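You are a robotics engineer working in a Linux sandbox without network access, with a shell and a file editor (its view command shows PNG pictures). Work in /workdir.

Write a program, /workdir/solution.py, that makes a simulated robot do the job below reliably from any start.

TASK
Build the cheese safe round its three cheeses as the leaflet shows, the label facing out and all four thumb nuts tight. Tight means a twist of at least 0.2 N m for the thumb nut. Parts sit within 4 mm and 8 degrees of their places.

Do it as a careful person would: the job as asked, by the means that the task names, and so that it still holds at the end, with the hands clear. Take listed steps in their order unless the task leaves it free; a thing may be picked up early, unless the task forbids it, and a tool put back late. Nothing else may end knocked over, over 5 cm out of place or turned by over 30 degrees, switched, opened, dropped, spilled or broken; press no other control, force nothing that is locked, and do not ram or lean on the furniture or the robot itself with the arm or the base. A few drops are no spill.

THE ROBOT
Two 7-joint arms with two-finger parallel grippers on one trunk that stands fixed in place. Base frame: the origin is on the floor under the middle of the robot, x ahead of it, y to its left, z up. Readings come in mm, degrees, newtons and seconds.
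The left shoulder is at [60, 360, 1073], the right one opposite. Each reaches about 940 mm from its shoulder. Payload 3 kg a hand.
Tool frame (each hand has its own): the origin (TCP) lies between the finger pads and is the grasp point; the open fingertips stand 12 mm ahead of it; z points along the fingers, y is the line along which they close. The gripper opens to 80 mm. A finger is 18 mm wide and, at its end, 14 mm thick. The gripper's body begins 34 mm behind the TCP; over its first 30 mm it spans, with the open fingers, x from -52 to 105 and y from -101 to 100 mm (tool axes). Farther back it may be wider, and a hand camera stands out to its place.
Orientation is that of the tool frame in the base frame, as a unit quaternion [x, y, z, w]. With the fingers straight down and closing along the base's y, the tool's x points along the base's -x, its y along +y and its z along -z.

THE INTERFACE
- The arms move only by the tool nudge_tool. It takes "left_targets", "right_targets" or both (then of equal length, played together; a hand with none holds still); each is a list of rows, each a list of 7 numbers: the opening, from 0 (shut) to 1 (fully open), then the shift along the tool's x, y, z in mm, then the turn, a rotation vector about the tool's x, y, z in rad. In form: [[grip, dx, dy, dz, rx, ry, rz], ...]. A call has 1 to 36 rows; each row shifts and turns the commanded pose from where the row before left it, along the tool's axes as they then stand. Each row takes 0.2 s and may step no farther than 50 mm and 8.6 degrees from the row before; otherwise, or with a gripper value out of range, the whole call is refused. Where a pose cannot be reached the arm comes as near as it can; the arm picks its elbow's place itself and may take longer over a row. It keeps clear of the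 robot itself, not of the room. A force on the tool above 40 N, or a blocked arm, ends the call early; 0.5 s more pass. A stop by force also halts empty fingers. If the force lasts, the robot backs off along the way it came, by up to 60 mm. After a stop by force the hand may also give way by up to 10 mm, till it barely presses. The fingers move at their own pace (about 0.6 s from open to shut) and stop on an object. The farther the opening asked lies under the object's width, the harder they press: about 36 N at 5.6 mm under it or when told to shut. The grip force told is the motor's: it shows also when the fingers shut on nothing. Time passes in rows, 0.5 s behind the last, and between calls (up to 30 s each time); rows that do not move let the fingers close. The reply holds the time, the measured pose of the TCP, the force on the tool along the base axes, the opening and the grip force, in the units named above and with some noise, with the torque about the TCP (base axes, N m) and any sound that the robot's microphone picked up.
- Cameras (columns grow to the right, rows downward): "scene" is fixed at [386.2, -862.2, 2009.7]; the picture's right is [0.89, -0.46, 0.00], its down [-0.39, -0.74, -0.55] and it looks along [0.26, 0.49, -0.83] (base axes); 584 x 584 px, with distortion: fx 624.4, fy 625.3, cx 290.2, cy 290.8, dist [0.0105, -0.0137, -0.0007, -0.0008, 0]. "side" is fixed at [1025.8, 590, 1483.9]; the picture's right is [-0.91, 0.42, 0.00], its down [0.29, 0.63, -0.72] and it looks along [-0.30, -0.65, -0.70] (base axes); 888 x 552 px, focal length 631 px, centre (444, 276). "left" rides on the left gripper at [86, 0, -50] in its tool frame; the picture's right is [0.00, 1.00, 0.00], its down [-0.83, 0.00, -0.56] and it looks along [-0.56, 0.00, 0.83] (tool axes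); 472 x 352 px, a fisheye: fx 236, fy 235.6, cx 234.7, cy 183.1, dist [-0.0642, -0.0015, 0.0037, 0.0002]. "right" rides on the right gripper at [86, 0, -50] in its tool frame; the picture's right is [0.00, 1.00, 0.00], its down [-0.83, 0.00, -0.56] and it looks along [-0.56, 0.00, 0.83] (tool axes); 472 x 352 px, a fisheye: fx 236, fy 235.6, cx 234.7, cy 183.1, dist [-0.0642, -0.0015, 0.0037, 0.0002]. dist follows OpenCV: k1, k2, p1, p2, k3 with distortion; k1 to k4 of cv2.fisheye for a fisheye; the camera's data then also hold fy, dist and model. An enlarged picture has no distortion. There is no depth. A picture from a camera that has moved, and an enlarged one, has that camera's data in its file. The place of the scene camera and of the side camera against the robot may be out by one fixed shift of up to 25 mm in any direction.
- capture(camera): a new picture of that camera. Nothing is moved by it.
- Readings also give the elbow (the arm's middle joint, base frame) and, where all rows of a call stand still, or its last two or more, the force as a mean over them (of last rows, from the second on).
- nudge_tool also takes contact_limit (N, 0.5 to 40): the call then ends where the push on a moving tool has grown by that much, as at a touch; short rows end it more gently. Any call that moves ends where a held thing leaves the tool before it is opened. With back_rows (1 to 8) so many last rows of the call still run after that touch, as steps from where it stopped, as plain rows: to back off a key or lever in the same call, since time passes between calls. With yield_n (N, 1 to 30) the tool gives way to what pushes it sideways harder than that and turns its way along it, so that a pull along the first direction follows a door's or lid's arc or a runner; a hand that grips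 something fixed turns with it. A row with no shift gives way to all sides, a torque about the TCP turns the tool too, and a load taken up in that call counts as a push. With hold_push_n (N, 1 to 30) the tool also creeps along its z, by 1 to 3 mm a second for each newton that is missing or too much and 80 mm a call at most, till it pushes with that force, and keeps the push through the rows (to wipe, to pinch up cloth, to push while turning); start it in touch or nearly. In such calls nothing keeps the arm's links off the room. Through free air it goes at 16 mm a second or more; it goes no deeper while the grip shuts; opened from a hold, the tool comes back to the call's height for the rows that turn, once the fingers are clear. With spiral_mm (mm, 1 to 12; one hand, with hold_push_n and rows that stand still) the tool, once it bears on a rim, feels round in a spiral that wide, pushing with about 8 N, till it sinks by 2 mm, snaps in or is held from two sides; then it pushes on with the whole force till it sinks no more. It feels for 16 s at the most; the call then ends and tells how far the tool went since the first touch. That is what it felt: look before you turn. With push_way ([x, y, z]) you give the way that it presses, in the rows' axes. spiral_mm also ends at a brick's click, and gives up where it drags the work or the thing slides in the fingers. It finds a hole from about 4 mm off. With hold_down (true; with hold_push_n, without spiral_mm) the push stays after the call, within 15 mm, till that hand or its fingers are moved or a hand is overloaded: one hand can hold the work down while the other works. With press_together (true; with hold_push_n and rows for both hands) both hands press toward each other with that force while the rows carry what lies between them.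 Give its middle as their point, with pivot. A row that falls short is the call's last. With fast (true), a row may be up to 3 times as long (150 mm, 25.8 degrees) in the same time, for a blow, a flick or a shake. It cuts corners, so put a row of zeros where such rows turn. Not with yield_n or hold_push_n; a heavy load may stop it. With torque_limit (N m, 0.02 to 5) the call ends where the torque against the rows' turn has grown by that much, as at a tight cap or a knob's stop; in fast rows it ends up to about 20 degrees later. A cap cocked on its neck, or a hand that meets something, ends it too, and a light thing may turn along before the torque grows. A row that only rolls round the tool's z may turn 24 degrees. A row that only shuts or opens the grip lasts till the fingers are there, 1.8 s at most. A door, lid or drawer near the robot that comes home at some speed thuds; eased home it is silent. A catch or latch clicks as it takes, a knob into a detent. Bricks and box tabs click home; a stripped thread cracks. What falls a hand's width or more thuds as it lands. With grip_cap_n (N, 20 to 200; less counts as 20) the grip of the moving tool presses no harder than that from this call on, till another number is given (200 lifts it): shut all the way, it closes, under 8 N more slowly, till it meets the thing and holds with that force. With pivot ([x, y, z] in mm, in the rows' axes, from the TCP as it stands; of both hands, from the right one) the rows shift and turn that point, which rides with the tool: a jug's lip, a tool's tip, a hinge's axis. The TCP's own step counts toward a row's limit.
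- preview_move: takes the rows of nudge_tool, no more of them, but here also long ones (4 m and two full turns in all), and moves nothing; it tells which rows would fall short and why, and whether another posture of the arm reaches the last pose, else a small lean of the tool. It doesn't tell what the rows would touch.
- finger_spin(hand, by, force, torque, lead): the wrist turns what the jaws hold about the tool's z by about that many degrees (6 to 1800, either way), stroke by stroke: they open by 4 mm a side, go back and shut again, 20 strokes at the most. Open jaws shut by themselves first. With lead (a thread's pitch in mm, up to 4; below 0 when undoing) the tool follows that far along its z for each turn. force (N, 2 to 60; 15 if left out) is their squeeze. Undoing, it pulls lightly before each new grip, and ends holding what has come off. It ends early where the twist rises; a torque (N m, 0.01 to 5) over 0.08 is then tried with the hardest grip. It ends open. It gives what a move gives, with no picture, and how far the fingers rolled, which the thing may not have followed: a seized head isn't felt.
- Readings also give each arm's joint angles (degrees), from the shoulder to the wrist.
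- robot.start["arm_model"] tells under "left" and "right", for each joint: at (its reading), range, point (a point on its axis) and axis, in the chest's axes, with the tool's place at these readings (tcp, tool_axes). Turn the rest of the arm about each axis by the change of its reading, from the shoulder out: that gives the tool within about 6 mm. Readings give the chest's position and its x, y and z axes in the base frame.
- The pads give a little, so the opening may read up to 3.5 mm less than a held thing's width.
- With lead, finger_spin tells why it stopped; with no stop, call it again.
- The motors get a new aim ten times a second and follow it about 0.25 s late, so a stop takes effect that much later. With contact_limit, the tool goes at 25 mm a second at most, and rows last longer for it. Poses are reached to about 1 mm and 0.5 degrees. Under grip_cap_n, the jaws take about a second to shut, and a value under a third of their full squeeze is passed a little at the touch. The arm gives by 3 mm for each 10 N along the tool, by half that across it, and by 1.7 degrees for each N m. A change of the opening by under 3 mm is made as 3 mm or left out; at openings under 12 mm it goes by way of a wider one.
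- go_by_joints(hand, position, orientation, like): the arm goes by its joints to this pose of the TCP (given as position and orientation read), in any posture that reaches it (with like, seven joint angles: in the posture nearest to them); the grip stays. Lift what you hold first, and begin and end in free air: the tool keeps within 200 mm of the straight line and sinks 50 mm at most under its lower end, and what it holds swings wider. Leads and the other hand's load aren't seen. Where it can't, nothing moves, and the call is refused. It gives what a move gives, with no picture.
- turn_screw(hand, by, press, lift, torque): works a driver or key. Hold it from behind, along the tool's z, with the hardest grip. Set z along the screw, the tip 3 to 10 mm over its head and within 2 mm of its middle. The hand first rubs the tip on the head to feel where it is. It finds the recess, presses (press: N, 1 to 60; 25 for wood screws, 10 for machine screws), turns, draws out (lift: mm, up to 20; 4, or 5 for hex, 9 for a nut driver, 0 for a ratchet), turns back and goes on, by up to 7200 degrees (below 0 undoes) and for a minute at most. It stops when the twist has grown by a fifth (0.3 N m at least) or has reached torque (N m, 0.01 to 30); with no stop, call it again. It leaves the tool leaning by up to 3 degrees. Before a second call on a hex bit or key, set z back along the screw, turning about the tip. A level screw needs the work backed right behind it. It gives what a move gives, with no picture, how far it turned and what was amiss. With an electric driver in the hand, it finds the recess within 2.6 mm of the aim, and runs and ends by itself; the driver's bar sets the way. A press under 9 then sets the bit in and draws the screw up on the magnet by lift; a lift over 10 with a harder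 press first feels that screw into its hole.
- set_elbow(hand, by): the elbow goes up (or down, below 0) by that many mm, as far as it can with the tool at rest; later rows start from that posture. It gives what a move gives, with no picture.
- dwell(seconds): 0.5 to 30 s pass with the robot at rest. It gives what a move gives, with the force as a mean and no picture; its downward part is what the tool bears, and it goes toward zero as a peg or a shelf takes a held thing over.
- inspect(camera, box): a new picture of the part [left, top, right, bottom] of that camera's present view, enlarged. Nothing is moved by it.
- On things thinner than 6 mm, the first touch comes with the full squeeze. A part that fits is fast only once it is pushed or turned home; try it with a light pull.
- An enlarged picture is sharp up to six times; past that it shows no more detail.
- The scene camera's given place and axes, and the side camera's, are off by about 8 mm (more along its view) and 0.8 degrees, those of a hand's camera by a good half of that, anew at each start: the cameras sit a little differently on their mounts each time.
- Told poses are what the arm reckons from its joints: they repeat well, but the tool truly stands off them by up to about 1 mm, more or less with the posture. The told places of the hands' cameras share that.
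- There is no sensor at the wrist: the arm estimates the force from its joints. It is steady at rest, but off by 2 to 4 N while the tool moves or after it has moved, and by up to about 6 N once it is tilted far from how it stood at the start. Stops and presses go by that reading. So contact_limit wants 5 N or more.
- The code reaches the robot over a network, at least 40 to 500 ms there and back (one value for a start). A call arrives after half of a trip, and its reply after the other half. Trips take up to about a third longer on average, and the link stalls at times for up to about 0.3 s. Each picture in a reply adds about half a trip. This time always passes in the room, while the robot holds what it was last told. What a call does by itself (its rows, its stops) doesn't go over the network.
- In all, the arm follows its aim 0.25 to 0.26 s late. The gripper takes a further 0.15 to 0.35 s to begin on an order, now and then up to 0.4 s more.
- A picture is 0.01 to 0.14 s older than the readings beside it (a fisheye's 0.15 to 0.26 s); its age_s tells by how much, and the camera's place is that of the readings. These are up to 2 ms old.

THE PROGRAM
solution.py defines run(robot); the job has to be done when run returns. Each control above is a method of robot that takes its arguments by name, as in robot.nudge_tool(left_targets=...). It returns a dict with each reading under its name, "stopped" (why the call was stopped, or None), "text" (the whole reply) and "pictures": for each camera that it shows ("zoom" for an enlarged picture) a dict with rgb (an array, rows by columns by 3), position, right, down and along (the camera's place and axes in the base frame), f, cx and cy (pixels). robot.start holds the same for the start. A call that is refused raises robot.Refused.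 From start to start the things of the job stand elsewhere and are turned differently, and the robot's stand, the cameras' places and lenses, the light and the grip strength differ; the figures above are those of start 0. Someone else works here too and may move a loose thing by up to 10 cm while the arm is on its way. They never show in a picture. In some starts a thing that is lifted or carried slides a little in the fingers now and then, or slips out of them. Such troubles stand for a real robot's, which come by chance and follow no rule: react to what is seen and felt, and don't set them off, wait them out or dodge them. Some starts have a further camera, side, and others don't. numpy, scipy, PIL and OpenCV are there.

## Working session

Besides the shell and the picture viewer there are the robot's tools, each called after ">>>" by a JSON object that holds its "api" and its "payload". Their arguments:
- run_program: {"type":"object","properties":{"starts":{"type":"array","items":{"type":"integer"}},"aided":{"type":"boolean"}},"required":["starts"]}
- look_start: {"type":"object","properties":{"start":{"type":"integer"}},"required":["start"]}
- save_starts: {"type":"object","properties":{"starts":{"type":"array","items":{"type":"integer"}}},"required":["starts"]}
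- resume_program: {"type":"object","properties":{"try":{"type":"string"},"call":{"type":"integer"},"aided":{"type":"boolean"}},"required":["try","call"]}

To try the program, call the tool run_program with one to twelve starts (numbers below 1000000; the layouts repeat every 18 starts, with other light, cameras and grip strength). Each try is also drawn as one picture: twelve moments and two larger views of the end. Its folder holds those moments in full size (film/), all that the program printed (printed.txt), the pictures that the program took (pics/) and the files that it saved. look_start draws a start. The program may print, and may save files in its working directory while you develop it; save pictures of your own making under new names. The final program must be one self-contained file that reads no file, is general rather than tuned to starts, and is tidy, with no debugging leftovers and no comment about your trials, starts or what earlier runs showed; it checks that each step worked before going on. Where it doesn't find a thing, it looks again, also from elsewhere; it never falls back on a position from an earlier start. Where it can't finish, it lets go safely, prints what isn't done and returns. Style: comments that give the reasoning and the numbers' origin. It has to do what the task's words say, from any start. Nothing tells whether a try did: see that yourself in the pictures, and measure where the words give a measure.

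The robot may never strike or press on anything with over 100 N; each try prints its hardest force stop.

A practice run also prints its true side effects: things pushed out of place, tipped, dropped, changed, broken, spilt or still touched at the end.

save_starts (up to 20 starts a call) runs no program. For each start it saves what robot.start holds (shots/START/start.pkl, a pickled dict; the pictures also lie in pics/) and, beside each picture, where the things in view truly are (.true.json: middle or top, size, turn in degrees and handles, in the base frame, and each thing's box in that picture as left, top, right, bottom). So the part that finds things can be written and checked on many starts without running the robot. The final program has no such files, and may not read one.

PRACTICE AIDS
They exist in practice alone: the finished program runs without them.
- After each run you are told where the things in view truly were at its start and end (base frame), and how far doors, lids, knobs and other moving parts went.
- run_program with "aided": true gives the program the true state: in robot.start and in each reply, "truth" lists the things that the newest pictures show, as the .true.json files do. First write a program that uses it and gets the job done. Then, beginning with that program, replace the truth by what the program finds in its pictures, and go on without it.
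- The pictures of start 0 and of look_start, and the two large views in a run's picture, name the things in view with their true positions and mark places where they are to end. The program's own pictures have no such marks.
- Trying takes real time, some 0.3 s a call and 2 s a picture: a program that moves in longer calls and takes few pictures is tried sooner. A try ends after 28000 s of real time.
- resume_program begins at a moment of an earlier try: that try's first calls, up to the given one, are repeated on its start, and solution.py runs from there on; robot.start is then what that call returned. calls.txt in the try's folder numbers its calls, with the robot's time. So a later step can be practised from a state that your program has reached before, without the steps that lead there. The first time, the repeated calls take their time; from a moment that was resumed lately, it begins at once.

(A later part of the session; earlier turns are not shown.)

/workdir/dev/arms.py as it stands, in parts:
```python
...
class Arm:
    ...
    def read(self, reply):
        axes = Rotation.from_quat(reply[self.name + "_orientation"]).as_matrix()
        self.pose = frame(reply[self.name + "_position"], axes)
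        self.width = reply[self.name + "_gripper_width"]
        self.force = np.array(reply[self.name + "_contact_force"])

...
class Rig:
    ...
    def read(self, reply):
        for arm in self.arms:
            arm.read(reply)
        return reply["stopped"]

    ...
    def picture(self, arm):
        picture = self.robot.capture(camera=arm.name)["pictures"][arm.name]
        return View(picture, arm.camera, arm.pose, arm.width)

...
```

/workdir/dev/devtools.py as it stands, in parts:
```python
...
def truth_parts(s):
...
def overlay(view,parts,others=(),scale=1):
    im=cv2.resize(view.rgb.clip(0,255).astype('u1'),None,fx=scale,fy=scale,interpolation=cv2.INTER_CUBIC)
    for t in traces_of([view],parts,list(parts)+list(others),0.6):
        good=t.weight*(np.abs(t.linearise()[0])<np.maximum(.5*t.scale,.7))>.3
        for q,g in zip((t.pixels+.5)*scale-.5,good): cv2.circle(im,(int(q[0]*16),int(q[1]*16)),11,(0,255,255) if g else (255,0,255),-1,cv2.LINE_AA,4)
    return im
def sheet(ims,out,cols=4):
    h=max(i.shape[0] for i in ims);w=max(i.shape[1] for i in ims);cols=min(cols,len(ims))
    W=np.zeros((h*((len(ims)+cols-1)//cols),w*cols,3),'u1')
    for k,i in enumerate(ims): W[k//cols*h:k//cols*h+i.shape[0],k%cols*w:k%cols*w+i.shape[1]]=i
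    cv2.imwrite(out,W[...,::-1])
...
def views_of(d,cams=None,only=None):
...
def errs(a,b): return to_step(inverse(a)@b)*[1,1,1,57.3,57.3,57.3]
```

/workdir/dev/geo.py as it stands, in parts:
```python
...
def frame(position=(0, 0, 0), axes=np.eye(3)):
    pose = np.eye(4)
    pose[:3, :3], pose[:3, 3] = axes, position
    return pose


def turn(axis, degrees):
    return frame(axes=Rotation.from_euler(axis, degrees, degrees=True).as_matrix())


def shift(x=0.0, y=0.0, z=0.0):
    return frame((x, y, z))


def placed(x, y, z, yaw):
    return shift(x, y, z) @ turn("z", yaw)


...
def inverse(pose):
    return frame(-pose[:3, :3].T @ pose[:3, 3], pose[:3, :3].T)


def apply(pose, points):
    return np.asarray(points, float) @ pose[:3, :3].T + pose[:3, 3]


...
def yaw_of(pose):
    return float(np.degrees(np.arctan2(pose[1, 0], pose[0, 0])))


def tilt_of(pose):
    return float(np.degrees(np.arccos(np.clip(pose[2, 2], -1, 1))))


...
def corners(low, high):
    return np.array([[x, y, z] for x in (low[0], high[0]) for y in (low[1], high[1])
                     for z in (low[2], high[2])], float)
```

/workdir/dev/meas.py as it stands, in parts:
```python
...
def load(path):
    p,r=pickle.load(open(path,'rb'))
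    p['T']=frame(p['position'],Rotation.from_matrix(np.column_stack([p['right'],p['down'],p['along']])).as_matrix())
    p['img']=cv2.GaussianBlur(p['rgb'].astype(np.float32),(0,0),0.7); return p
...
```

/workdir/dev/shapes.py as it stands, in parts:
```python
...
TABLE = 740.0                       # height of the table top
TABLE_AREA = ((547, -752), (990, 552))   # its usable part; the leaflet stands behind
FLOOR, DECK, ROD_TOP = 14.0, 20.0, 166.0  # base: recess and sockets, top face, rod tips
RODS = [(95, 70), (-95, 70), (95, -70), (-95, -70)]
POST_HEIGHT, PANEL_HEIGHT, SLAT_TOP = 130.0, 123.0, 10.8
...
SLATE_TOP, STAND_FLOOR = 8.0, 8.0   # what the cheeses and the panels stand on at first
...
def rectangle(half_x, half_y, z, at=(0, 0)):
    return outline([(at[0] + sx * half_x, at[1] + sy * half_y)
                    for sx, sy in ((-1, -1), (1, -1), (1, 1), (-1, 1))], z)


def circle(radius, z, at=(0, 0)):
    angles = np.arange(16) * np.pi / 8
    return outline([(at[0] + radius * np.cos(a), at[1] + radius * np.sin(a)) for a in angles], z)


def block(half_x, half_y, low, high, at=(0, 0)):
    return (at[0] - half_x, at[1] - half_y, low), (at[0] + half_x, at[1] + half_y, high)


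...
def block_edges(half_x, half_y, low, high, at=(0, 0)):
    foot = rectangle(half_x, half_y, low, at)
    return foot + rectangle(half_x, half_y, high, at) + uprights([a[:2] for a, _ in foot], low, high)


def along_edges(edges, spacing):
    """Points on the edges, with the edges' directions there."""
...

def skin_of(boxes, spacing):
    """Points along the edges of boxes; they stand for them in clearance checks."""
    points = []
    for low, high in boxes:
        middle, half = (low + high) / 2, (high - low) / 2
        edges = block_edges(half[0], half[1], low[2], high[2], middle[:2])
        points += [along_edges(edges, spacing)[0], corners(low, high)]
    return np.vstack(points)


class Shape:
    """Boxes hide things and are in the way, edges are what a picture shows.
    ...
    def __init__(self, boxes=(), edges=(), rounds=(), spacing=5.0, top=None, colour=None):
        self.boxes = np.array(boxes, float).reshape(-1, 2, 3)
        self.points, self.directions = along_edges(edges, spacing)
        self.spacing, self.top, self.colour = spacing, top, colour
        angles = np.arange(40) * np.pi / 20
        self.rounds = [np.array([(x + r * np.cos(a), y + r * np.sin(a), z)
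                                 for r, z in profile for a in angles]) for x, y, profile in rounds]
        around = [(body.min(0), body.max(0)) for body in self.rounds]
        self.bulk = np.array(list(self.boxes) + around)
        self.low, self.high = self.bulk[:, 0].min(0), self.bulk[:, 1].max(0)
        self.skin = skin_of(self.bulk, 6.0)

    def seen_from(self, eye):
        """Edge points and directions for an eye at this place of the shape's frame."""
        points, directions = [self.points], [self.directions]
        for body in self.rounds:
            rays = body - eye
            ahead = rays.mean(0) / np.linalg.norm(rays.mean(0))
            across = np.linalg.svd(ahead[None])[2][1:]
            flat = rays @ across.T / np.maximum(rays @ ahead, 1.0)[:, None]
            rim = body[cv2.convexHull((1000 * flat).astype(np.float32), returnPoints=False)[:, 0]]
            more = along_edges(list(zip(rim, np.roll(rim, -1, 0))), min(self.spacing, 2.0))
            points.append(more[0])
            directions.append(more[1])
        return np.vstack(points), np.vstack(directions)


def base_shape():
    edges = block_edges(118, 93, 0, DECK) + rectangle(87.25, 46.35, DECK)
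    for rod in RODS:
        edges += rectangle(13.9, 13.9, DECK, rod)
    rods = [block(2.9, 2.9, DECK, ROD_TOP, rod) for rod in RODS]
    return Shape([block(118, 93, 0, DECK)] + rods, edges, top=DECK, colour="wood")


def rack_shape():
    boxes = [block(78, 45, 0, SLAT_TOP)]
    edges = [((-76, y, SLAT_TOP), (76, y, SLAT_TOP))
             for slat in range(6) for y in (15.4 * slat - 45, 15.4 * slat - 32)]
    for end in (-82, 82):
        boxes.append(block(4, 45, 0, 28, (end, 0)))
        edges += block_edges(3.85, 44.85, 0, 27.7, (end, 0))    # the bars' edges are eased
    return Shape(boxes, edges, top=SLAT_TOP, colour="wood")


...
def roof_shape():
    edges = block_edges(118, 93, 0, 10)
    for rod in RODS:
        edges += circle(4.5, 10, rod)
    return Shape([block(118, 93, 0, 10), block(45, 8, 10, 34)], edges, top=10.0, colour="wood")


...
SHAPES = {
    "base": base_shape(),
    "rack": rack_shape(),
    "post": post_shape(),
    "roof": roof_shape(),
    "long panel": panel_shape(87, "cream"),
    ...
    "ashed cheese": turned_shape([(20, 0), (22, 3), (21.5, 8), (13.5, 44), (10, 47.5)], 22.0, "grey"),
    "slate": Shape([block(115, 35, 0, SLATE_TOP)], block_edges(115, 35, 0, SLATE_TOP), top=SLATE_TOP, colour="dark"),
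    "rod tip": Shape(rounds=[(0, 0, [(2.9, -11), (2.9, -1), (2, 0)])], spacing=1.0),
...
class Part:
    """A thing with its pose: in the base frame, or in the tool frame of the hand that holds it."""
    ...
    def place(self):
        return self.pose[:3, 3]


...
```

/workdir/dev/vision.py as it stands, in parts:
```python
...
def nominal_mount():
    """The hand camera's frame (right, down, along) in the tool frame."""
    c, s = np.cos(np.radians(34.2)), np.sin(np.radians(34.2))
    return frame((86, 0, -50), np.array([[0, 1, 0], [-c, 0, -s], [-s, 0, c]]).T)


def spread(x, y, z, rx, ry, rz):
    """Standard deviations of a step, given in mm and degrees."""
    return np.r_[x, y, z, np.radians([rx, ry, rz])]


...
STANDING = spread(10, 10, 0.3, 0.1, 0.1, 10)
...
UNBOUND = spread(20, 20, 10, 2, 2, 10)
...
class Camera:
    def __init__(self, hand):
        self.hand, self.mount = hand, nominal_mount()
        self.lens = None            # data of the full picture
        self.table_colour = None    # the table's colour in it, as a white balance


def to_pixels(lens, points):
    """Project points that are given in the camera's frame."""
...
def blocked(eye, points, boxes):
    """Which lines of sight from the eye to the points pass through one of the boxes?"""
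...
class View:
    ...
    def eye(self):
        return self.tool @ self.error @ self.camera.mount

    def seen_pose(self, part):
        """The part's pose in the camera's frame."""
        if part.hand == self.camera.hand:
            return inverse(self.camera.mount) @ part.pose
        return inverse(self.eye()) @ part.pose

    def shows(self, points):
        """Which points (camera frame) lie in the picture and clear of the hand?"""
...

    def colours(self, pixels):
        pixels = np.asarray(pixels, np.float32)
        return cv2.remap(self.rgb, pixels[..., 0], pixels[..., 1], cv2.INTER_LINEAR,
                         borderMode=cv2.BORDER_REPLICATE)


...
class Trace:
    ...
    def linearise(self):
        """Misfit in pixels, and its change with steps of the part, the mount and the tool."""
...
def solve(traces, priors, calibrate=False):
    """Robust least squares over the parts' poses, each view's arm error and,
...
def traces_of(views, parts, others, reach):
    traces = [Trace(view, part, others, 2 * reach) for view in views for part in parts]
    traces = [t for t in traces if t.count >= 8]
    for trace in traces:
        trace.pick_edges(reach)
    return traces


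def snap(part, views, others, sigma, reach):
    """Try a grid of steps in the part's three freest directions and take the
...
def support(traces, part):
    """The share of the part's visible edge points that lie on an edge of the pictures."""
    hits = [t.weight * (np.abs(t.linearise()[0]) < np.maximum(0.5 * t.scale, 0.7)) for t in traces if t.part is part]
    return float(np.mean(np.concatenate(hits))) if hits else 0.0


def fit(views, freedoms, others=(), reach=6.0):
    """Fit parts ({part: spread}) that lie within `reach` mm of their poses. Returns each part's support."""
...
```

```bash
cd /workdir/dev; cat > v2.py <<'E'
import sys
for f in ('geo','shapes','vision','devtools'): exec(open(f'/workdir/dev/{f}.py').read())
mode=sys.argv[1]
def base_shape2():
    edges = (block_edges(118, 93, 0, DECK) if 'f' in mode else rectangle(118,93,DECK)) + rectangle(87.25, 46.35, DECK)
    for rod in RODS: edges += rectangle(13.9, 13.9, DECK, rod)
    rods = [block(2.0, 2.0, DECK, ROD_TOP-1.5, rod) for rod in RODS]
    rounds=[(*rod,[(3,DECK+5),(3,ROD_TOP-1),(2,ROD_TOP)]) for rod in RODS] if 'r' in mode else []
    return Shape([block(118, 93, 0, DECK)] + rods, edges, rounds, top=DECK, colour="wood")
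SHAPES['base']=base_shape2()
if 'f' not in mode:
    edges=rectangle(118,93,10)
    for rod in RODS: edges += circle(4.5, 10, rod)
    SHAPES['roof']=Shape([block(118, 93, 0, 10), block(45, 8, 10, 34)], edges, top=10.0, colour="wood")
E=[];A=[];R=[]
for s in (0,1,3,4,6,7,8,9,10,13,15,16):
    V,cams=views_of(f'/workdir/runs/007_start{s}',only=[4,5,6,12,13,14,18,19,20,25,26,33,34])
    if 'c' in mode:
        for v in V.values():
            p=v.lens; C=frame(p['position'],Rotation.from_matrix(np.column_stack([p['right'],p['down'],p['along']])).as_matrix()); v.tool=C@inverse(nominal_mount())
    P=truth_parts(s); big={p.kind:p for p in P if p.kind in('base','roof','rack')}
    what={4:'base',5:'roof',6:'rack',12:'base',13:'roof',14:'rack',18:'base',19:'base',20:'roof',25:'roof',26:'rack',33:'roof',34:'base'}
    t0=time.time(); traces=[]
    for n,v in V.items():
        p=big[what[n]]; q=Part(p.kind,p.pose); oth=[o for o in P if o is not p]
        snap(q,[v],oth,STANDING,18)
        sup=fit([v],{q:UNBOUND},oth,4)[q]
        if sup>0.35:
            t=traces_of([v],[q],oth,0.8)[0]; t.part=p; traces.append(t)
        else: print('low',s,n,sup)
    pri={p:(p.pose,STANDING) for p in big.values()}
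    for w in (100,10,2):
        for t in traces: t.window=w*np.ones(t.count)
        solve(traces,pri,True)
    for w in (1.0,.6):
        traces=[t for n,v in V.items() for t in traces_of([v],[big[what[n]]],P,w)]; solve(traces,pri,True)
    E+=[errs(pri[p][0],p.pose) for p in big.values()]; A+=[errs(np.eye(4),v.error) for v in V.values()]
    R.append([support(traces,p) for p in big.values()])
    if s<4: print(s,round(time.time()-t0,1),*[errs(nominal_mount(),cams[h].mount) for h in cams])
    pickle.dump({h:cams[h].mount for h in cams},open(f'/tmp/mount{s}.pkl','wb'))
    if s==7: sheet([overlay(V[n],[big[what[n]]],P,scale=2) for n in (4,13,19,14)],'/tmp/a.png',2)
E=np.array(E).reshape(12,3,6); print(list(big)); print('part mean\n',E.mean(0),'\nstd\n',E.std(0)); A=np.array(A).reshape(12,-1,6); print('arm rms',np.sqrt((A**2).mean((0,1))),'mean rms',np.sqrt((A.mean(0)**2).mean(0)),'sup',np.mean(R,0))
E
for m in f n frc fr; do echo == $m; python3 v2.py $m; done
```

```text
== f
0 1.1 [-0.45  1.43  6.7  -0.02  0.11  0.41] [-4.43 -1.56 -2.76 -0.29  0.45 -0.18]
1 1.1 [ 0.55 -1.3   0.93 -0.13  0.44  0.07] [ 1.3   2.87 -4.1  -0.09  0.09  0.32]
3 1.0 [ 0.66  0.17 -2.76 -0.22  0.05 -0.11] [-1.04  2.36  2.68 -0.26  0.01  0.13]
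['base', 'rack', 'roof']
part mean
 [[-0.1  -0.24 -0.07  0.01  0.07 -0.06]
 [-0.21  0.8   0.13  0.03 -0.01  0.05]
 [-0.04 -0.06 -0.08  0.01 -0.01 -0.15]] 
std
 [[0.51 0.74 0.17 0.04 0.1  0.36]
 [0.81 2.89 0.19 0.03 0.09 0.31]
 [0.52 0.52 0.15 0.03 0.05 0.27]]
arm rms [0.29 0.32 0.16 0.06 0.06 0.05] mean rms [0.11 0.11 0.07 0.02 0.03 0.02] sup [0.83 0.83 0.85]
== n
0 1.1 [-0.32  1.27  6.65 -0.03  0.11  0.42] [-4.29 -1.67 -2.78 -0.3   0.44 -0.18]
1 1.0 [ 0.25 -0.99  1.12 -0.08  0.48 -0.06] [ 1.27  4.65 -3.22  0.08  0.15  0.22]
3 1.0 [ 0.63  0.04 -2.64 -0.24  0.05 -0.12] [-1.01  2.44  2.76 -0.25  0.02  0.12]
low 15 34 0.3254251778125763
['base', 'rack', 'roof']
part mean
 [[-0.38 -0.26 -0.1  -0.    0.04 -0.05]
 [-0.22  0.97  0.12  0.03  0.    0.08]
 [-0.2  -0.11 -0.03  0.03 -0.01 -0.12]] 
std
 [[0.68 0.75 0.14 0.03 0.04 0.36]
 [0.86 2.84 0.18 0.03 0.09 0.32]
 [0.64 0.56 0.14 0.04 0.07 0.27]]
arm rms [0.29 0.33 0.15 0.06 0.06 0.05] mean rms [0.11 0.11 0.07 0.02 0.02 0.02] sup [0.91 0.83 0.88]
== frc
0 1.5 [-0.39  1.43  6.73 -0.03 -0.01  0.65] [-3.97 -1.86 -2.96 -0.27  0.36 -0.06]
1 1.4 [-0.25 -0.97  1.53  0.    0.59 -0.19] [-0.15  3.09 -4.4  -0.08  0.3   0.19]
3 1.5 [ 1.1  -0.32 -2.41 -0.23 -0.03  0.01] [-0.66  2.67  2.26 -0.19 -0.07  0.24]
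low 7 18 0.34517768025398254
['base', 'rack', 'roof']
part mean
 [[ 0.06 -0.4   0.03 -0.    0.02 -0.12]
 [-0.36  0.68  0.09  0.02 -0.    0.03]
 [-0.1  -0.26 -0.13  0.01 -0.   -0.18]] 
std
 [[0.55 1.13 0.17 0.1  0.06 0.33]
 [0.73 2.8  0.21 0.04 0.09 0.31]
 [0.62 0.64 0.15 0.05 0.06 0.27]]
arm rms [0.28 0.33 0.15 0.06 0.05 0.04] mean rms [0.08 0.08 0.06 0.02 0.02 0.01] sup [0.69 0.83 0.85]
== fr
0 1.5 [-0.31  1.13  6.56 -0.05  0.08  0.42] [-4.37 -1.98 -2.86 -0.33  0.45 -0.17]
1 1.4 [ 0.13 -0.71  1.38 -0.04  0.55 -0.28] [-0.75  3.79 -4.2  -0.02  0.35  0.17]
3 1.4 [ 0.83 -0.   -2.72 -0.26  0.02 -0.13] [-1.01  2.39  2.72 -0.25  0.    0.14]
['base', 'rack', 'roof']
part mean
 [[-0.1  -0.23 -0.05 -0.01  0.03 -0.05]
 [-0.18  0.84  0.12  0.03 -0.01  0.06]
 [-0.05 -0.08 -0.08  0.02 -0.01 -0.13]] 
std
 [[0.35 0.79 0.13 0.07 0.03 0.32]
 [0.67 2.73 0.18 0.03 0.1  0.33]
 [0.51 0.57 0.13 0.04 0.04 0.23]]
arm rms [0.27 0.32 0.14 0.06 0.06 0.05] mean rms [0.1  0.1  0.07 0.02 0.02 0.02] sup [0.7  0.83 0.85]
```

View /tmp/a.png

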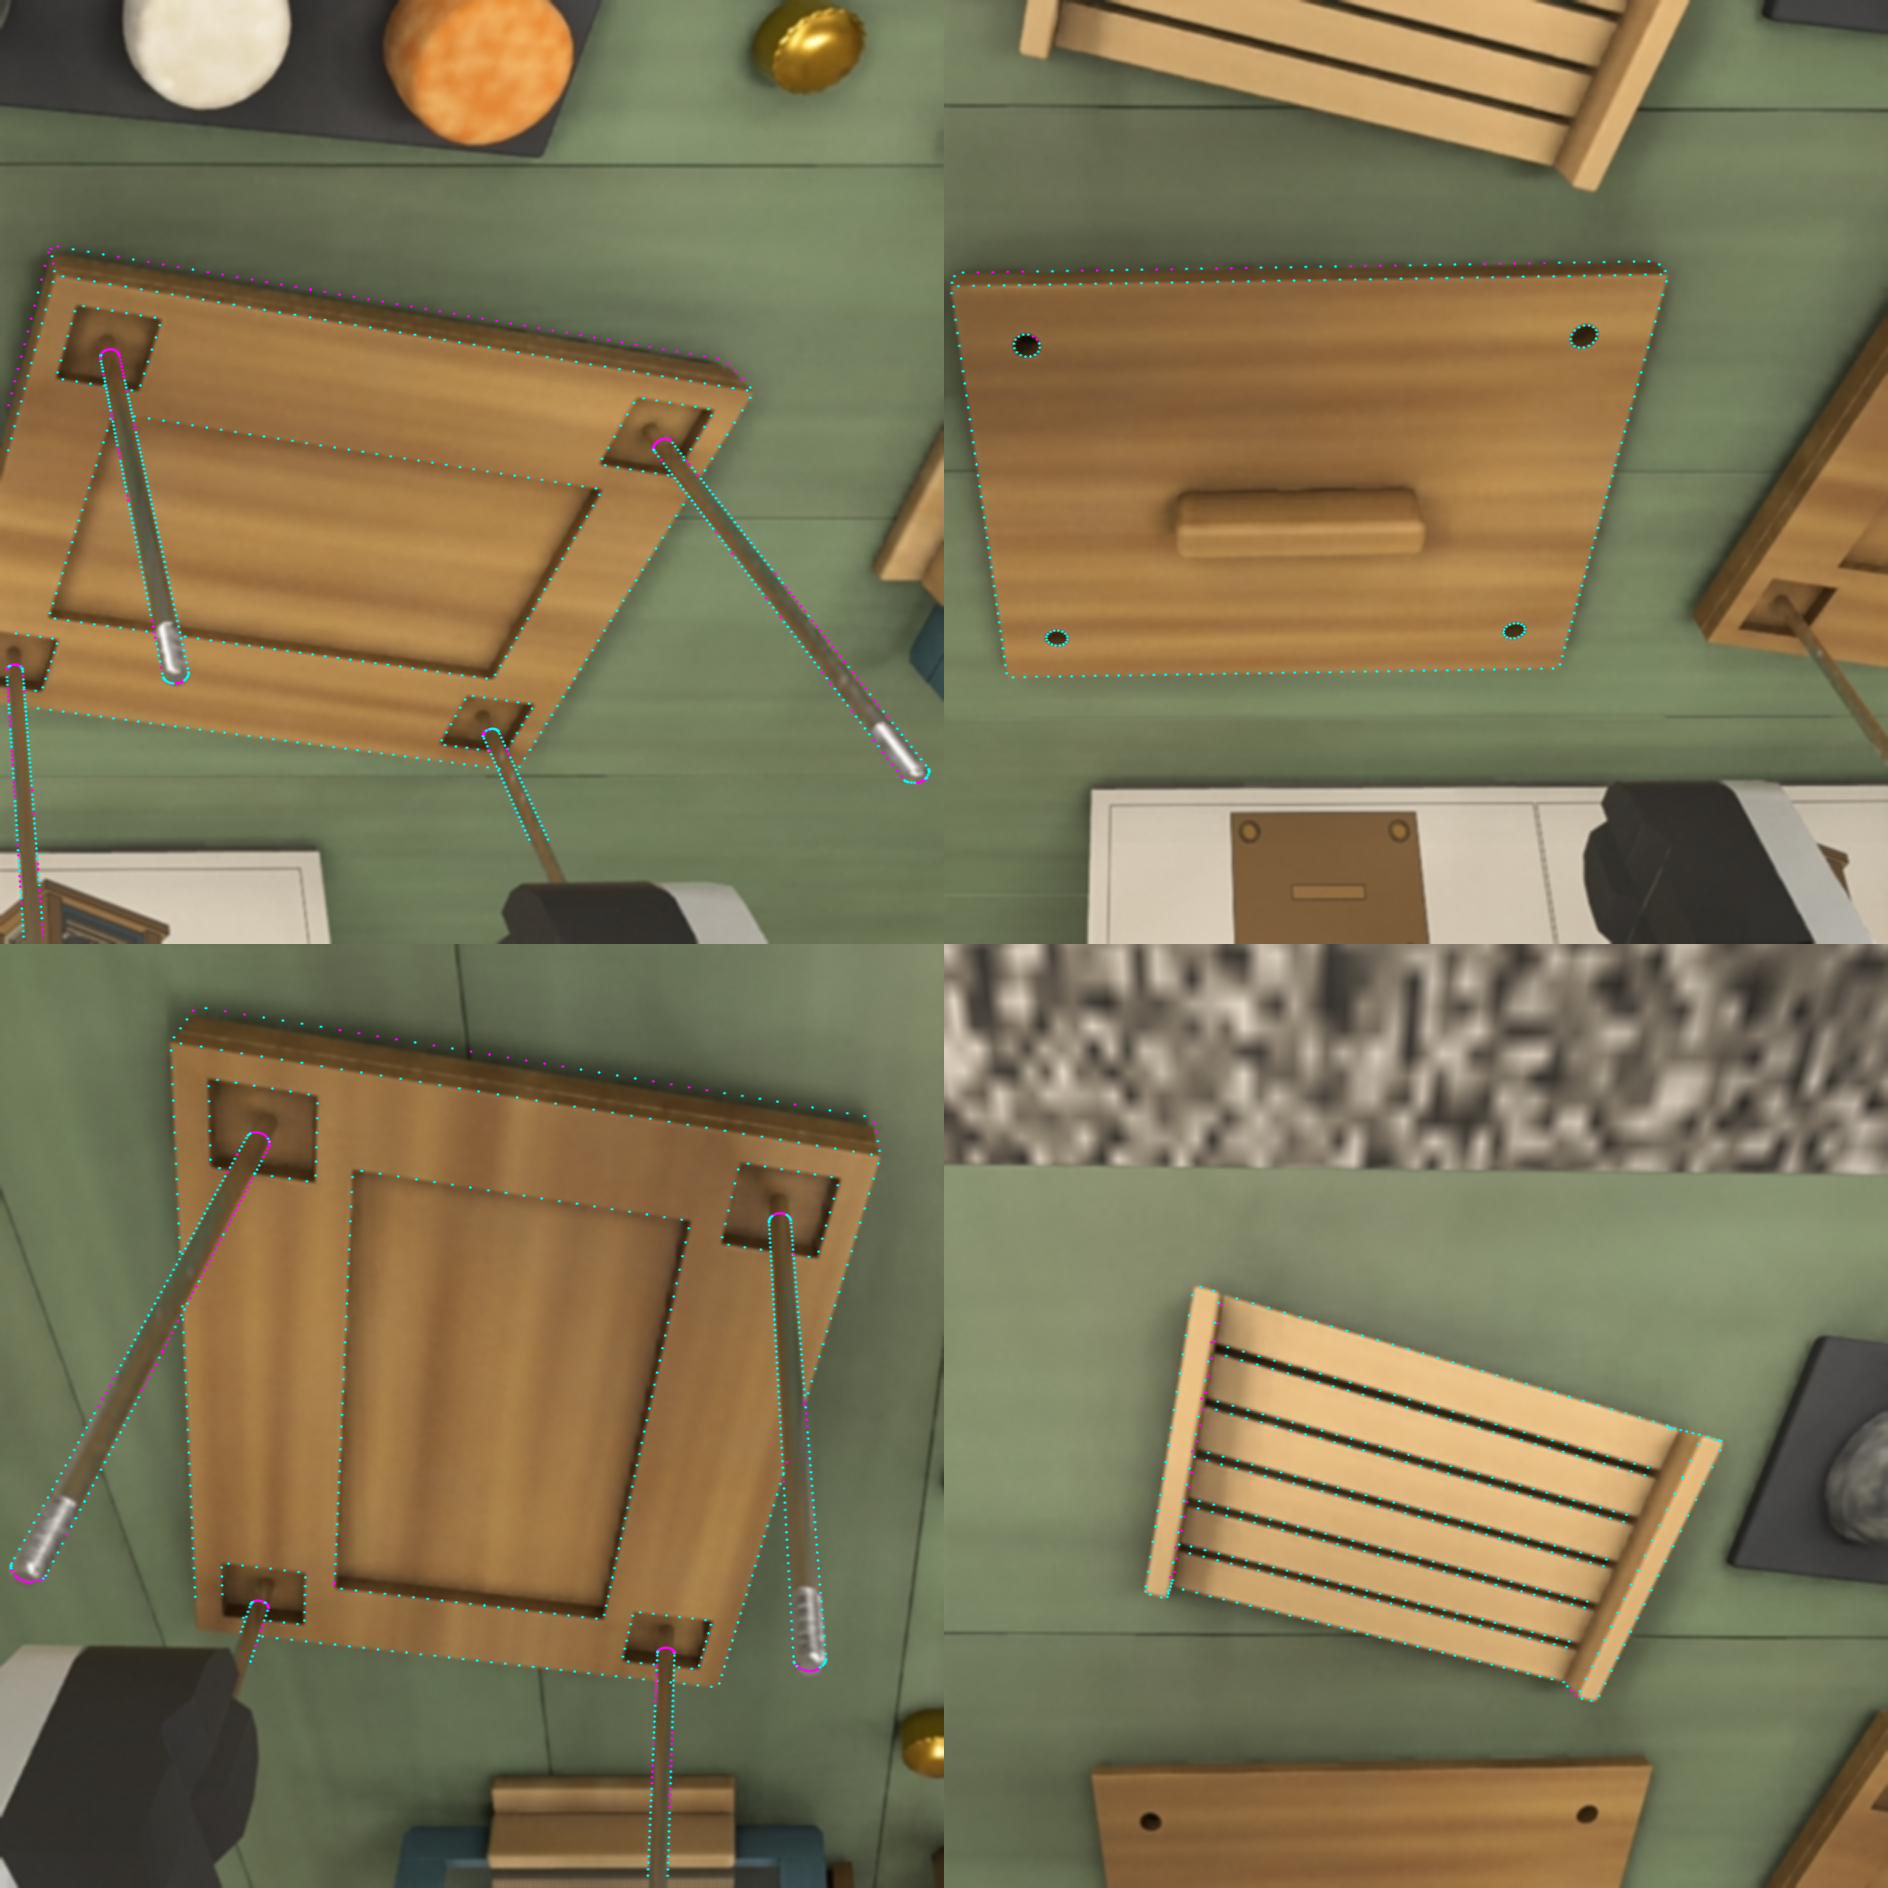

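```bash
cd /workdir/dev; cat > v3.py <<'E'
for f in ('geo','shapes','vision','devtools'): exec(open(f'/workdir/dev/{f}.py').read())
import collections
edges = block_edges(118, 93, 0, DECK) + rectangle(87.25, 46.35, DECK)
for rod in RODS: edges += rectangle(13.9, 13.9, DECK, rod)
rods = [block(2.0, 2.0, DECK, ROD_TOP-1.5, rod) for rod in RODS]
SHAPES['base']=Shape([block(118, 93, 0, DECK)] + rods, edges, [(*rod,[(3,DECK+5),(3,ROD_TOP-1),(2,ROD_TOP)]) for rod in RODS], top=DECK, colour="wood")
S=collections.defaultdict(list)
for s in (0,3,4,6,7,8,9,10,13,16):
    V,cams=views_of(f'/workdir/runs/007_start{s}',only=[4,19,34,5,13,20,25])
    m=pickle.load(open(f'/tmp/mount{s}.pkl','rb'))
    for h in cams: cams[h].mount=m[h]
    P=truth_parts(s); big={p.kind:p for p in P}
    for n,v in V.items():
        b=big['base' if n in(4,19,34) else 'roof']
        fit([v],{b:spread(5,5,1,.2,.2,3)},P,4)
        t=traces_of([v],[b],P,1.5)[0]; mis=t.linearise()[0]/t.scale
        pose=v.seen_pose(b)
        for q,mm,w,px,nn,sc in zip(t.points,mis,t.weight,t.pixels,t.normals,t.scale):
            if w<.3: continue
            def along(d):  # displacement along d needed
                k=((to_pixels(v.lens,apply(pose,[q+.1*np.array(d,float)]))[0]-px)@nn)/.1/sc
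                return -mm/k if abs(k)>.35 else None
            r=q[:2]-np.sign(q[:2])*(95,70)
            if b.kind=='roof':
                if q[2]==0: key,d='roof foot',(0,0,1)
                elif np.hypot(*r)<5: key,d='hole',(*(r/np.hypot(*r)),0)
                elif q[2]==10: key,d=('roof x',(np.sign(q[0]),0,0)) if abs(q[0])>117.9 else('roof y',(0,np.sign(q[1]),0))
                else: continue
            elif q[2]==0: key,d='foot',(0,0,1)
            elif q[2]>164.9: key,d='tip',(0,0,1)
            elif q[2]>30: key,d=('thread' if q[2]>150 else 'shaft'),(*(r/np.hypot(*r)),0)
            elif q[2]==20:
                k=int(np.argmax([abs(q[0])-118,abs(q[1])-93])); 
                if max(abs(q[0])-118,abs(q[1])-93)>-.01: key,d='deck%d'%k,np.eye(3)[k]*np.sign(q[k])
                else: continue
            else: continue
            a=along(d)
            if a is not None: S[key].append(a)
for k,v in S.items(): print(k,len(v),np.percentile(v,[10,30,50,70,90]))
E
python3 v3.py
```

```text
foot 1409 [-1.42  0.19  0.95  1.6   2.47]
deck1 2675 [-0.11 -0.01  0.04  0.11  0.24]
deck0 2000 [-0.12 -0.01  0.05  0.12  0.25]
thread 533 [-0.95 -0.24 -0.08  0.04  0.22]
shaft 10924 [-0.66 -0.45 -0.32 -0.21 -0.03]
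tip 634 [-0.9  -0.03  0.33  0.65  1.03]
roof foot 1163 [0.13 0.62 0.84 1.11 1.48]
roof y 3600 [-0.09 -0.01  0.04  0.1   0.24]
roof x 2559 [-0.09 -0.01  0.02  0.07  0.17]
hole 2447 [-0.96 -0.68 -0.53 -0.4  -0.21]
```

```bash
cd /workdir/dev; python3 - <<'E'
import re
s=open('shapes.py').read()
s=s.replace('''def base_shape():
    edges = block_edges(118, 93, 0, DECK) + rectangle(87.25, 46.35, DECK)
    for rod in RODS:
        edges += rectangle(13.9, 13.9, DECK, rod)
    rods = [block(2.9, 2.9, DECK, ROD_TOP, rod) for rod in RODS]
    return Shape([block(118, 93, 0, DECK)] + rods, edges, top=DECK, colour="wood")
''','''def base_shape():
    """A board's foot is lost in its shadow, so only the top's edges count."""
    edges = rectangle(118, 93, DECK) + rectangle(87.25, 46.35, DECK)
    for rod in RODS:
        edges += rectangle(13.9, 13.9, DECK, rod)
    rods = [(*rod, [(2.7, FLOOR), (2.8, ROD_TOP - 1), (2, ROD_TOP)]) for rod in RODS]
    return Shape([block(118, 93, 0, DECK)], edges, rods, top=DECK, colour="wood")
''')
s=s.replace('''    edges = block_edges(118, 93, 0, 10)
    for rod in RODS:
        edges += circle(4.5, 10, rod)''','''    edges = rectangle(118, 93, 10)
    for rod in RODS:
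        edges += circle(4.0, 10, rod)''')
s=s.replace("min(self.spacing, 2.0))","self.spacing)")
s=s.replace('return Shape(boxes, edges, top=SLAT_TOP, colour="wood")','return Shape(boxes, edges, top=SLAT_TOP, colour="pale wood")')
s=s.replace('block_edges(115, 35, 0, SLATE_TOP), top','rectangle(115, 35, SLATE_TOP), top')
s=s.replace('''def skin_of(boxes, spacing):
    """Points along the edges of boxes; they stand for them in clearance checks."""
    points = []
    for low, high in boxes:
        middle, half = (low + high) / 2, (high - low) / 2
        edges = block_edges(half[0], half[1], low[2], high[2], middle[:2])
        points += [along_edges(edges, spacing)[0], corners(low, high)]
    return np.vstack(points)
''','''def lattice(low, high, spacing):
    ticks = [np.linspace(a, b, int(np.ceil((b - a) / spacing)) + 1) for a, b in zip(low, high)]
    return np.stack(np.meshgrid(*ticks, indexing="ij"), -1).reshape(-1, len(ticks))


def skin_of(boxes):
    """Points on the faces of boxes; they stand for them in clearance checks."""
    points = []
    for low, high in boxes:
        inner = lattice(low, high, 7.0)
        points.append(inner[(np.isclose(inner, low) | np.isclose(inner, high)).any(1)])
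    return np.vstack(points)
''')
s=s.replace("self.skin = skin_of(self.bulk, 6.0)","self.skin = np.vstack([skin_of(self.boxes)] * bool(len(self.boxes)) + self.rounds)") if False else s.replace("skin_of(self.bulk, 6.0)","skin_of(self.bulk)")
open('shapes.py','w').write(s)
E
cat > /tmp/t.py <<'E'
for f in ('geo','shapes','vision','devtools'): exec(open(f'/workdir/dev/{f}.py').read())
import collections
S=collections.defaultdict(list)
def feat(c):
    l=np.log(c+4); return np.stack([l[...,0]-l[...,1],l[...,2]-l[...,1],l[...,1]],-1)
for s in (0,1,3,4,6,7,8,9,10,13,15,16):
    V,c=views_of(f'/workdir/runs/007_start{s}'); P=truth_parts(s)
    m=pickle.load(open(f'/tmp/mount{s}.pkl','rb'))
    for h in c: c[h].mount=m[h]
    g=[p for p in P if p.kind=='goat cheese'][0]
    P.append(Part('slate',g.pose@shift(z=-8)))
    out=[];F={}
    for i,v in V.items():
        G=lattice((570,-730,740),(980,540,740),10)
        q=apply(inverse(v.eye()),G); ok=v.shows(q); col=feat(v.colours(to_pixels(v.lens,q[ok])[None])[0])
        near=np.linalg.norm(col[:,None,:2]-col[None,::10,:2],axis=2)<.04
        t=np.median(col[near[:,near.sum(0).argmax()]],0)
        if i in(2,3,4,7,10,11): out.append(t)
        f0=F.setdefault(v.camera.hand,t)
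        S['table']+=list((col[near[:,near.sum(0).argmax()]]-f0)[::20])
        for p in P:
            pts={'base':[(x,y,20) for x in(-60,0,60) for y in(-70,70)],'roof':[(x,y,10) for x in(-60,0,60) for y in(-50,50)],'rack':[(x,y,10.8) for x in(-50,0,50) for y in(-7.7,7.7)],
             'slate':[(x,y,8) for x in(-105,-37,37,105) for y in(-25,25)],'post':[(-8,-8,130),(-8,0,130),(0,-8,130)]}.get(p.kind)
            if 'panel' in p.kind: pts=[(x,0,123) for x in(-40,-20,20,40)]
            if pts is None: pts=[(x,y,p.shape.top) for x in(-6,0,6) for y in(-6,0,6)]
            q=apply(v.seen_pose(p),pts); ok=v.shows(q)&(np.linalg.norm(q,axis=1)<480)
            if ok.any(): S[p.kind]+=list(feat(v.colours(to_pixels(v.lens,q[ok])[None])[0])-f0)
    print(s,*out)
for k,v in S.items():
    v=np.array(v); print(k,len(v),*[np.percentile(v[:,j],[5,20,50,80,95]) for j in range(3)])
E
python3 /tmp/t.py
```

```text
0 [-0.06 -0.27  4.93] [-0.07 -0.27  4.59] [-0.08 -0.27  4.65] [-0.07 -0.27  4.87] [-0.07 -0.27  4.95] [-0.07 -0.27  4.48]
1 [-0.09 -0.3   4.85] [-0.07 -0.31  5.07] [-0.08 -0.32  5.13] [-0.09 -0.31  4.75] [-0.09 -0.3   4.87] [-0.07 -0.32  5.05]
3 [-0.11 -0.21  4.8 ] [-0.12 -0.17  4.82] [-0.12 -0.17  4.82] [-0.11 -0.21  4.7 ] [-0.11 -0.21  4.83] [-0.12 -0.17  4.79]
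4 [ 0.03 -0.33  4.94] [-0.14 -0.23  5.  ] [-0.14 -0.23  5.01] [ 0.03 -0.33  4.91] [ 0.03 -0.33  4.93] [-0.14 -0.23  4.98]
6 [-0.12 -0.24  4.81] [-0.12 -0.26  4.86] [-0.12 -0.27  4.99] [-0.12 -0.24  4.78] [-0.12 -0.24  4.83] [-0.12 -0.26  4.86]
7 [-0.08 -0.31  4.7 ] [-0.09 -0.28  4.91] [-0.09 -0.28  4.88] [-0.08 -0.31  4.65] [-0.08 -0.31  4.71] [-0.08 -0.28  4.79]
8 [-0.02 -0.34  4.85] [-0.07 -0.3   4.85] [-0.07 -0.31  4.85] [-0.02 -0.35  4.75] [-0.02 -0.34  4.8 ] [-0.07 -0.3   4.78]
9 [-0.04 -0.34  4.91] [-0.05 -0.34  5.04] [-0.05 -0.35  5.07] [-0.05 -0.34  4.81] [-0.05 -0.34  4.94] [-0.05 -0.34  5.03]
10 [-0.08 -0.3   5.05] [-0.06 -0.3   4.88] [-0.06 -0.3   4.85] [-0.09 -0.3   4.97] [-0.08 -0.29  5.12] [-0.06 -0.3   4.86]
13 [-0.11 -0.27  4.95] [-0.07 -0.29  4.9 ] [-0.08 -0.3   4.79] [-0.12 -0.27  4.85] [-0.11 -0.27  4.94] [-0.07 -0.3   4.85]
15 [-0.07 -0.25  4.73] [-0.07 -0.23  4.76] [-0.07 -0.24  4.83] [-0.07 -0.25  4.67] [-0.07 -0.25  4.75] [-0.07 -0.23  4.73]
16 [-0.12 -0.26  4.69] [-0.15 -0.23  4.83] [-0.16 -0.25  4.84] [-0.12 -0.26  4.72] [-0.12 -0.26  4.73] [-0.15 -0.23  4.75]
table 18445 [-0.02 -0.01  0.    0.02  0.03] [-0.02 -0.01  0.    0.02  0.04] [-0.33 -0.17 -0.03  0.08  0.18]
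post 1195 [0.29 0.31 0.34 0.36 0.38] [-0.24 -0.21 -0.18 -0.12 -0.07] [-0.31 -0.11  0.03  0.13  0.21]
long panel 414 [0.06 0.1  0.14 0.16 0.17] [0.   0.09 0.11 0.12 0.13] [0.04 0.34 0.47 0.54 0.59]
short panel 902 [0.07 0.11 0.14 0.16 0.16] [0.05 0.1  0.11 0.13 0.14] [0.02 0.34 0.49 0.56 0.62]
labelled panel 456 [-0.19 -0.17 -0.14 -0.07  0.11] [0.04 0.24 0.31 0.33 0.35] [-0.31 -0.17  0.04  0.1   0.16]
nut 1516 [0.12 0.23 0.32 0.38 0.42] [-1.11 -0.9  -0.62 -0.36 -0.14] [-0.61 -0.33  0.01  0.37  0.56]
base 732 [0.31 0.34 0.36 0.38 0.39] [-0.25 -0.24 -0.22 -0.18 -0.14] [-0.22 -0.12 -0.03  0.05  0.13]
rack 584 [0.18 0.26 0.28 0.28 0.29] [-0.1  -0.08 -0.07 -0.05 -0.04] [0.25 0.3  0.36 0.41 0.47]
goat cheese 884 [0.05 0.08 0.12 0.14 0.15] [0.16 0.17 0.19 0.22 0.3 ] [0.48 0.51 0.59 0.66 0.73]
ashed cheese 733 [0.1  0.11 0.11 0.12 0.13] [0.16 0.19 0.21 0.22 0.23] [-0.57 -0.31 -0.14  0.01  0.11]
washed cheese 833 [0.32 0.4  0.46 0.5  0.52] [-0.46 -0.42 -0.38 -0.33 -0.28] [0.02 0.14 0.22 0.31 0.38]
slate 744 [0.09 0.1  0.11 0.13 0.37] [-0.16  0.22  0.24  0.26  0.27] [-0.78 -0.69 -0.59 -0.45  0.15]
roof 638 [0.35 0.37 0.38 0.39 0.4 ] [-0.27 -0.25 -0.22 -0.17 -0.13] [-0.31 -0.23 -0.14 -0.06  0.  ]
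```

```bash
cd /workdir/dev; cat > finder.py <<'E'


# ----------------------------------------------------------------------------
# Finding parts whose places are not known
# ----------------------------------------------------------------------------

# Tone and its spread for each material, measured against the table's tone in
# the same camera, which cancels that camera's colour cast and brightness.
COLOURS = {
    "table": ((0.0, 0.0, 0.0), (0.07, 0.07, 0.9)),
    "wood": ((0.36, -0.21, -0.05), (0.08, 0.12, 0.5)),
    "pale wood": ((0.27, -0.07, 0.36), (0.08, 0.09, 0.4)),
    "cream": ((0.14, 0.11, 0.47), (0.08, 0.08, 0.35)),
    "blue": ((-0.15, 0.31, 0.0), (0.13, 0.15, 0.5)),
    "brass": ((0.32, -0.85, 0.0), (0.2, 0.4, 0.9)),
    "white": ((0.12, 0.19, 0.62), (0.09, 0.1, 0.3)),
    "grey": ((0.11, 0.21, -0.05), (0.07, 0.08, 0.3)),
    "orange": ((0.48, -0.4, 0.22), (0.1, 0.13, 0.35)),
    "dark": ((0.11, 0.24, -0.6), (0.08, 0.1, 0.35)),
}


def tone(rgb):
    """Red against green, blue against green, and green, as logarithms."""
    red, green, blue = np.moveaxis(np.log(rgb + 4), -1, 0)
    return np.stack([red - green, blue - green, green], -1)


def learn_table_tone(view):
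    """The table's tone is the commonest one where the table lies in the picture."""
    seen = apply(inverse(view.eye()), lattice((*TABLE_AREA[0], TABLE), (*TABLE_AREA[1], TABLE), 12))
    tones = tone(view.colours(to_pixels(view.lens, seen[view.shows(seen)])[None])[0])
    alike = np.linalg.norm(tones[:, None, :2] - tones[None, ::10, :2], axis=2) < 0.04
    view.camera.table_tone = np.median(tones[alike[:, alike.sum(0).argmax()]], 0)


def likeness(view, rgb, colour):
    middle, width = COLOURS[colour]
    return np.exp(-(((tone(rgb) - view.camera.table_tone - middle) / width) ** 2).sum(-1))


def colour_share(views, points, colour, others=()):
    """How much the points show this colour, over the views in which nothing hides them; None if none does."""
    values = []
    for view in views:
        eye = view.eye()
        seen = apply(inverse(eye), points)
        keep = view.shows(seen)
        for other in others:
            into = inverse(eye @ view.seen_pose(other))
            keep &= ~blocked(apply(into, eye[:3, 3]), apply(into, points), other.shape.bulk)
        if keep.any():
            values.append(likeness(view, view.colours(to_pixels(view.lens, seen[keep])[None])[0], colour))
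    return float(np.concatenate(values).mean()) if values else None


class Overhead:
    """All views laid onto one level plane. What lies in that plane agrees
    between them; what lies above or below it smears."""

    def __init__(self, views, height, low, high, pitch, colour):
        xs, ys = np.arange(low[0], high[0], pitch), np.arange(low[1], high[1], pitch)
        self.grid = np.stack(np.meshgrid(xs, ys, height, indexing="ij"), -1)[:, :, 0]
        size = self.grid.shape[:2]
        total, self.colour, self.edges = np.full(size, 1e-9), np.zeros(size), np.zeros((8, *size))
        for view in views:
            seen = apply(inverse(view.eye()), self.grid.reshape(-1, 3))
            pixels = to_pixels(view.lens, seen).reshape(*size, 2)
            distance = np.linalg.norm(seen, axis=1).reshape(size)
            # Near and steep views count most.
            weight = view.usable(pixels) * (seen[:, 2].reshape(size) > 5) * (view.eye()[2, 3] - height) / distance ** 4
            weight *= view.lens["f"] * 1e6
            if weight.max() <= 0:
                continue
            rgb = view.colours(pixels)
            shades = cv2.GaussianBlur(np.log(rgb + 15), (0, 0), 0.7)
            by_x, by_y = np.gradient(shades, axis=(0, 1))
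            for k, angle in enumerate(np.arange(8) * np.pi / 8):
                across = np.linalg.norm(by_x * np.cos(angle) + by_y * np.sin(angle), axis=2)
                along = np.linalg.norm(by_y * np.cos(angle) - by_x * np.sin(angle), axis=2)
                strength = np.maximum(across - along, 0)
                self.edges[k] += weight * cv2.dilate(strength / (strength + 0.06), np.ones((2, 2)))
            self.colour += weight * likeness(view, rgb, colour)
            total += weight
        self.colour, self.edges = self.colour / total, self.edges / total


def top_face(shape, attitude):
    """Height, inner points, rim points and rim headings of the face that a part shows from above."""
    if len(shape.boxes):
        points, directions = apply(attitude, shape.points), shape.directions @ attitude[:3, :3].T
        skin = apply(attitude, shape.skin)
        height = shape.top if tilt_of(attitude) < 1 else skin[:, 2].max()
        level = (np.abs(points[:, 2] - height) < 0.5) & (np.abs(directions[:, 2]) < 0.1)
        inner, rim = skin[np.abs(skin[:, 2] - height) < 0.5, :2], points[level, :2]
        inner = inner - np.sign(inner) * np.minimum(np.abs(inner), 2.5)
        headings = np.arctan2(directions[level, 1], directions[level, 0]) + np.pi / 2
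    else:
        height, headings = shape.top, np.arange(24) * np.pi / 12
        rim = shape.high[0] * np.column_stack([np.cos(headings), np.sin(headings)])
        inner = np.vstack([0.7 * rim, 0.35 * rim[::2]])
    few = slice(None, None, 1 + len(rim) // 120)
    return height, inner[np.linspace(0, len(inner) - 1, 40).astype(int)], rim[few], headings[few]


def candidates(views, shape, low, high, count, attitude=np.eye(4)):
    """Likely poses within an area, best first: the part's colour inside its top
    face, edges along that face's rim, and other colours round it."""
    height, inner, rim, headings = top_face(shape, attitude)
    half = np.abs(rim).max(0)
    radius, pitch = np.linalg.norm(half), 3.0 if half.min() > 30 else 2.0
    ring = along_edges(rectangle(*(half + 7), 0), half.sum() / 8)[0][:, :2]
    border = int((radius + 12) / pitch) + 1
    plane = Overhead(views, TABLE + height, np.subtract(low, border * pitch), np.add(high, border * pitch),
                     pitch, shape.colour)
    width = plane.colour.shape[1]
    core = 2 * int(half.min() / pitch) + 1
    cells = np.argwhere(cv2.blur(plane.colour, (core, core))[border:-border, border:-border] > 0.2) + border
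    cells = cells @ (width, 1)
    colour, edges = plane.colour.ravel(), plane.edges.reshape(8, -1)
    yaws = np.arange(0, 180, min(np.degrees(2 * pitch / radius), 10)) if len(shape.boxes) else [0.0]
    scores = np.zeros((len(yaws), len(cells)))
    for row, yaw in zip(scores, yaws):
        def at(points, among):
            return among[:, None] + np.rint(points @ turn("z", yaw)[:2, :2].T / pitch).astype(int) @ (width, 1)
        row[:] = colour[at(inner, cells)].mean(1) * (1 - 0.7 * colour[at(ring, cells)].mean(1))
        best = np.argsort(-row)[:1500]
        bins = np.rint((headings + np.radians(yaw)) * 8 / np.pi).astype(int) % 8
        rimmed = row[best] * edges[bins, at(rim, cells[best])].mean(1)
        row[:], row[best] = 0, rimmed
    poses, places = [], plane.grid.reshape(-1, 3)[cells, :2]
    while len(poses) < count and scores.size and scores.max() > 0.01:
        row, column = np.unravel_index(scores.argmax(), scores.shape)
        pose = placed(*places[column], TABLE, yaws[row])
        poses.append(pose @ attitude)
        scores[:, (np.abs((places - places[column]) @ pose[:2, :2]) < 0.8 * half + 8).all(1)] = 0
    return poses
E
python3 - <<'E'
s=open('/workdir/dev/vision.py').read()
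s=s.replace("self.table_colour = None    # the table's colour in it, as a white balance","self.table_tone = None      # the table's colour in it, as a white balance")
s=s.replace('''    def colours(self, pixels):''','''    def usable(self, pixels):
        """Which pixels show the room rather than the hand or the lens's black corners?"""
        mask = np.zeros(self.rgb.shape[:2], np.uint8)
        mask[3:-3, 3:-3] = 1
        if self.lens.get("model") == "fisheye":
            rows, columns = np.indices(mask.shape)
            mask &= np.hypot(columns - self.lens["cx"], rows - self.lens["cy"]) < 0.93 * self.lens["f"]
        for low, high in self.fingers:
            seen = apply(inverse(self.camera.mount), lattice(low, high, 12))
            outline = to_pixels(self.lens, seen[seen[:, 2] > 8]).astype(np.int32)
            cv2.fillConvexPoly(mask, cv2.convexHull(outline), 0)
        pixels = pixels.astype(np.float32)
        return cv2.remap(mask, pixels[..., 0], pixels[..., 1], cv2.INTER_NEAREST)

    def colours(self, pixels):''')
open('/workdir/dev/vision.py','w').write(s)
E
cat > v4.py <<'E'
import sys
for f in ('geo','shapes','vision','finder','devtools'): exec(open(f'/workdir/dev/{f}.py').read())
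import collections
T=collections.defaultdict(float)
for s in (0,1,3,4,6,7,8,9,10,13,15,16):
    V,cams=views_of(f'/workdir/runs/007_start{s}'); P=truth_parts(s)
    g=[p for p in P if p.kind=='goat cheese'][0]; P.append(Part('slate',g.pose@shift(z=-8)))
    learn_table_tone(V[2]); learn_table_tone(V[3])
    out=[]
    def test(kind,views,n,att=np.eye(4)):
        t0=time.time(); C=candidates(views,SHAPES[kind],*TABLE_AREA,n+2,att); T[kind]+=time.time()-t0
        for p in P:
            if p.kind==kind:
                d=[np.linalg.norm(c[:2,3]-p.place[:2]) for c in C] or [999]; k=int(np.argmin(d))
                a=(yaw_of(C[k])-yaw_of(p.pose)+45)%90-45 if len(SHAPES[kind].boxes) and C else 0
                if k>=n or d[k]>(9 if n==1 else 4) or abs(a)>6: out.append(f'{kind}: rank{k} d{d[k]:.0f} a{a:.0f}')
    for k in('base','roof','rack','slate'): test(k,[V[3]],1)
    m=pickle.load(open(f'/tmp/mount{s}.pkl','rb'))
    for h in cams: cams[h].mount=m[h]
    W=[V[i] for i in(2,3,10,16,17,23)]
    for k in('goat cheese','washed cheese','ashed cheese'): test(k,W,1,shift(z=8))
    test('nut',W,4); test('post',W,4)
    test('labelled panel',W,1,shift(z=8)); test('long panel',W,1,shift(z=8)); test('short panel',W,3,shift(z=8))
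    print(s,out)
print({k:round(v/12,2) for k,v in T.items()})
E
python3 v2.py f >/dev/null; python3 v4.py
```

```text
Traceback (most recent call last):
  File "/workdir/dev/v4.py", line 23, in <module>
    test('labelled panel',W,1,shift(z=8)); test('long panel',W,1,shift(z=8)); test('short panel',W,3,shift(z=8))
    ~~~~^^^^^^^^^^^^^^^^^^^^^^^^^^^^^^^^^
  File "/workdir/dev/v4.py", line 11, in test
    t0=time.time(); C=candidates(views,SHAPES[kind],*TABLE_AREA,n+2,att); T[kind]+=time.time()-t0
                      ~~~~~~~~~~^^^^^^^^^^^^^^^^^^^^^^^^^^^^^^^^^^^^^^^^
  File "<string>", line 109, in candidates
  File "<string>", line 103, in top_face
IndexError: index 0 is out of bounds for axis 0 with size 0
```

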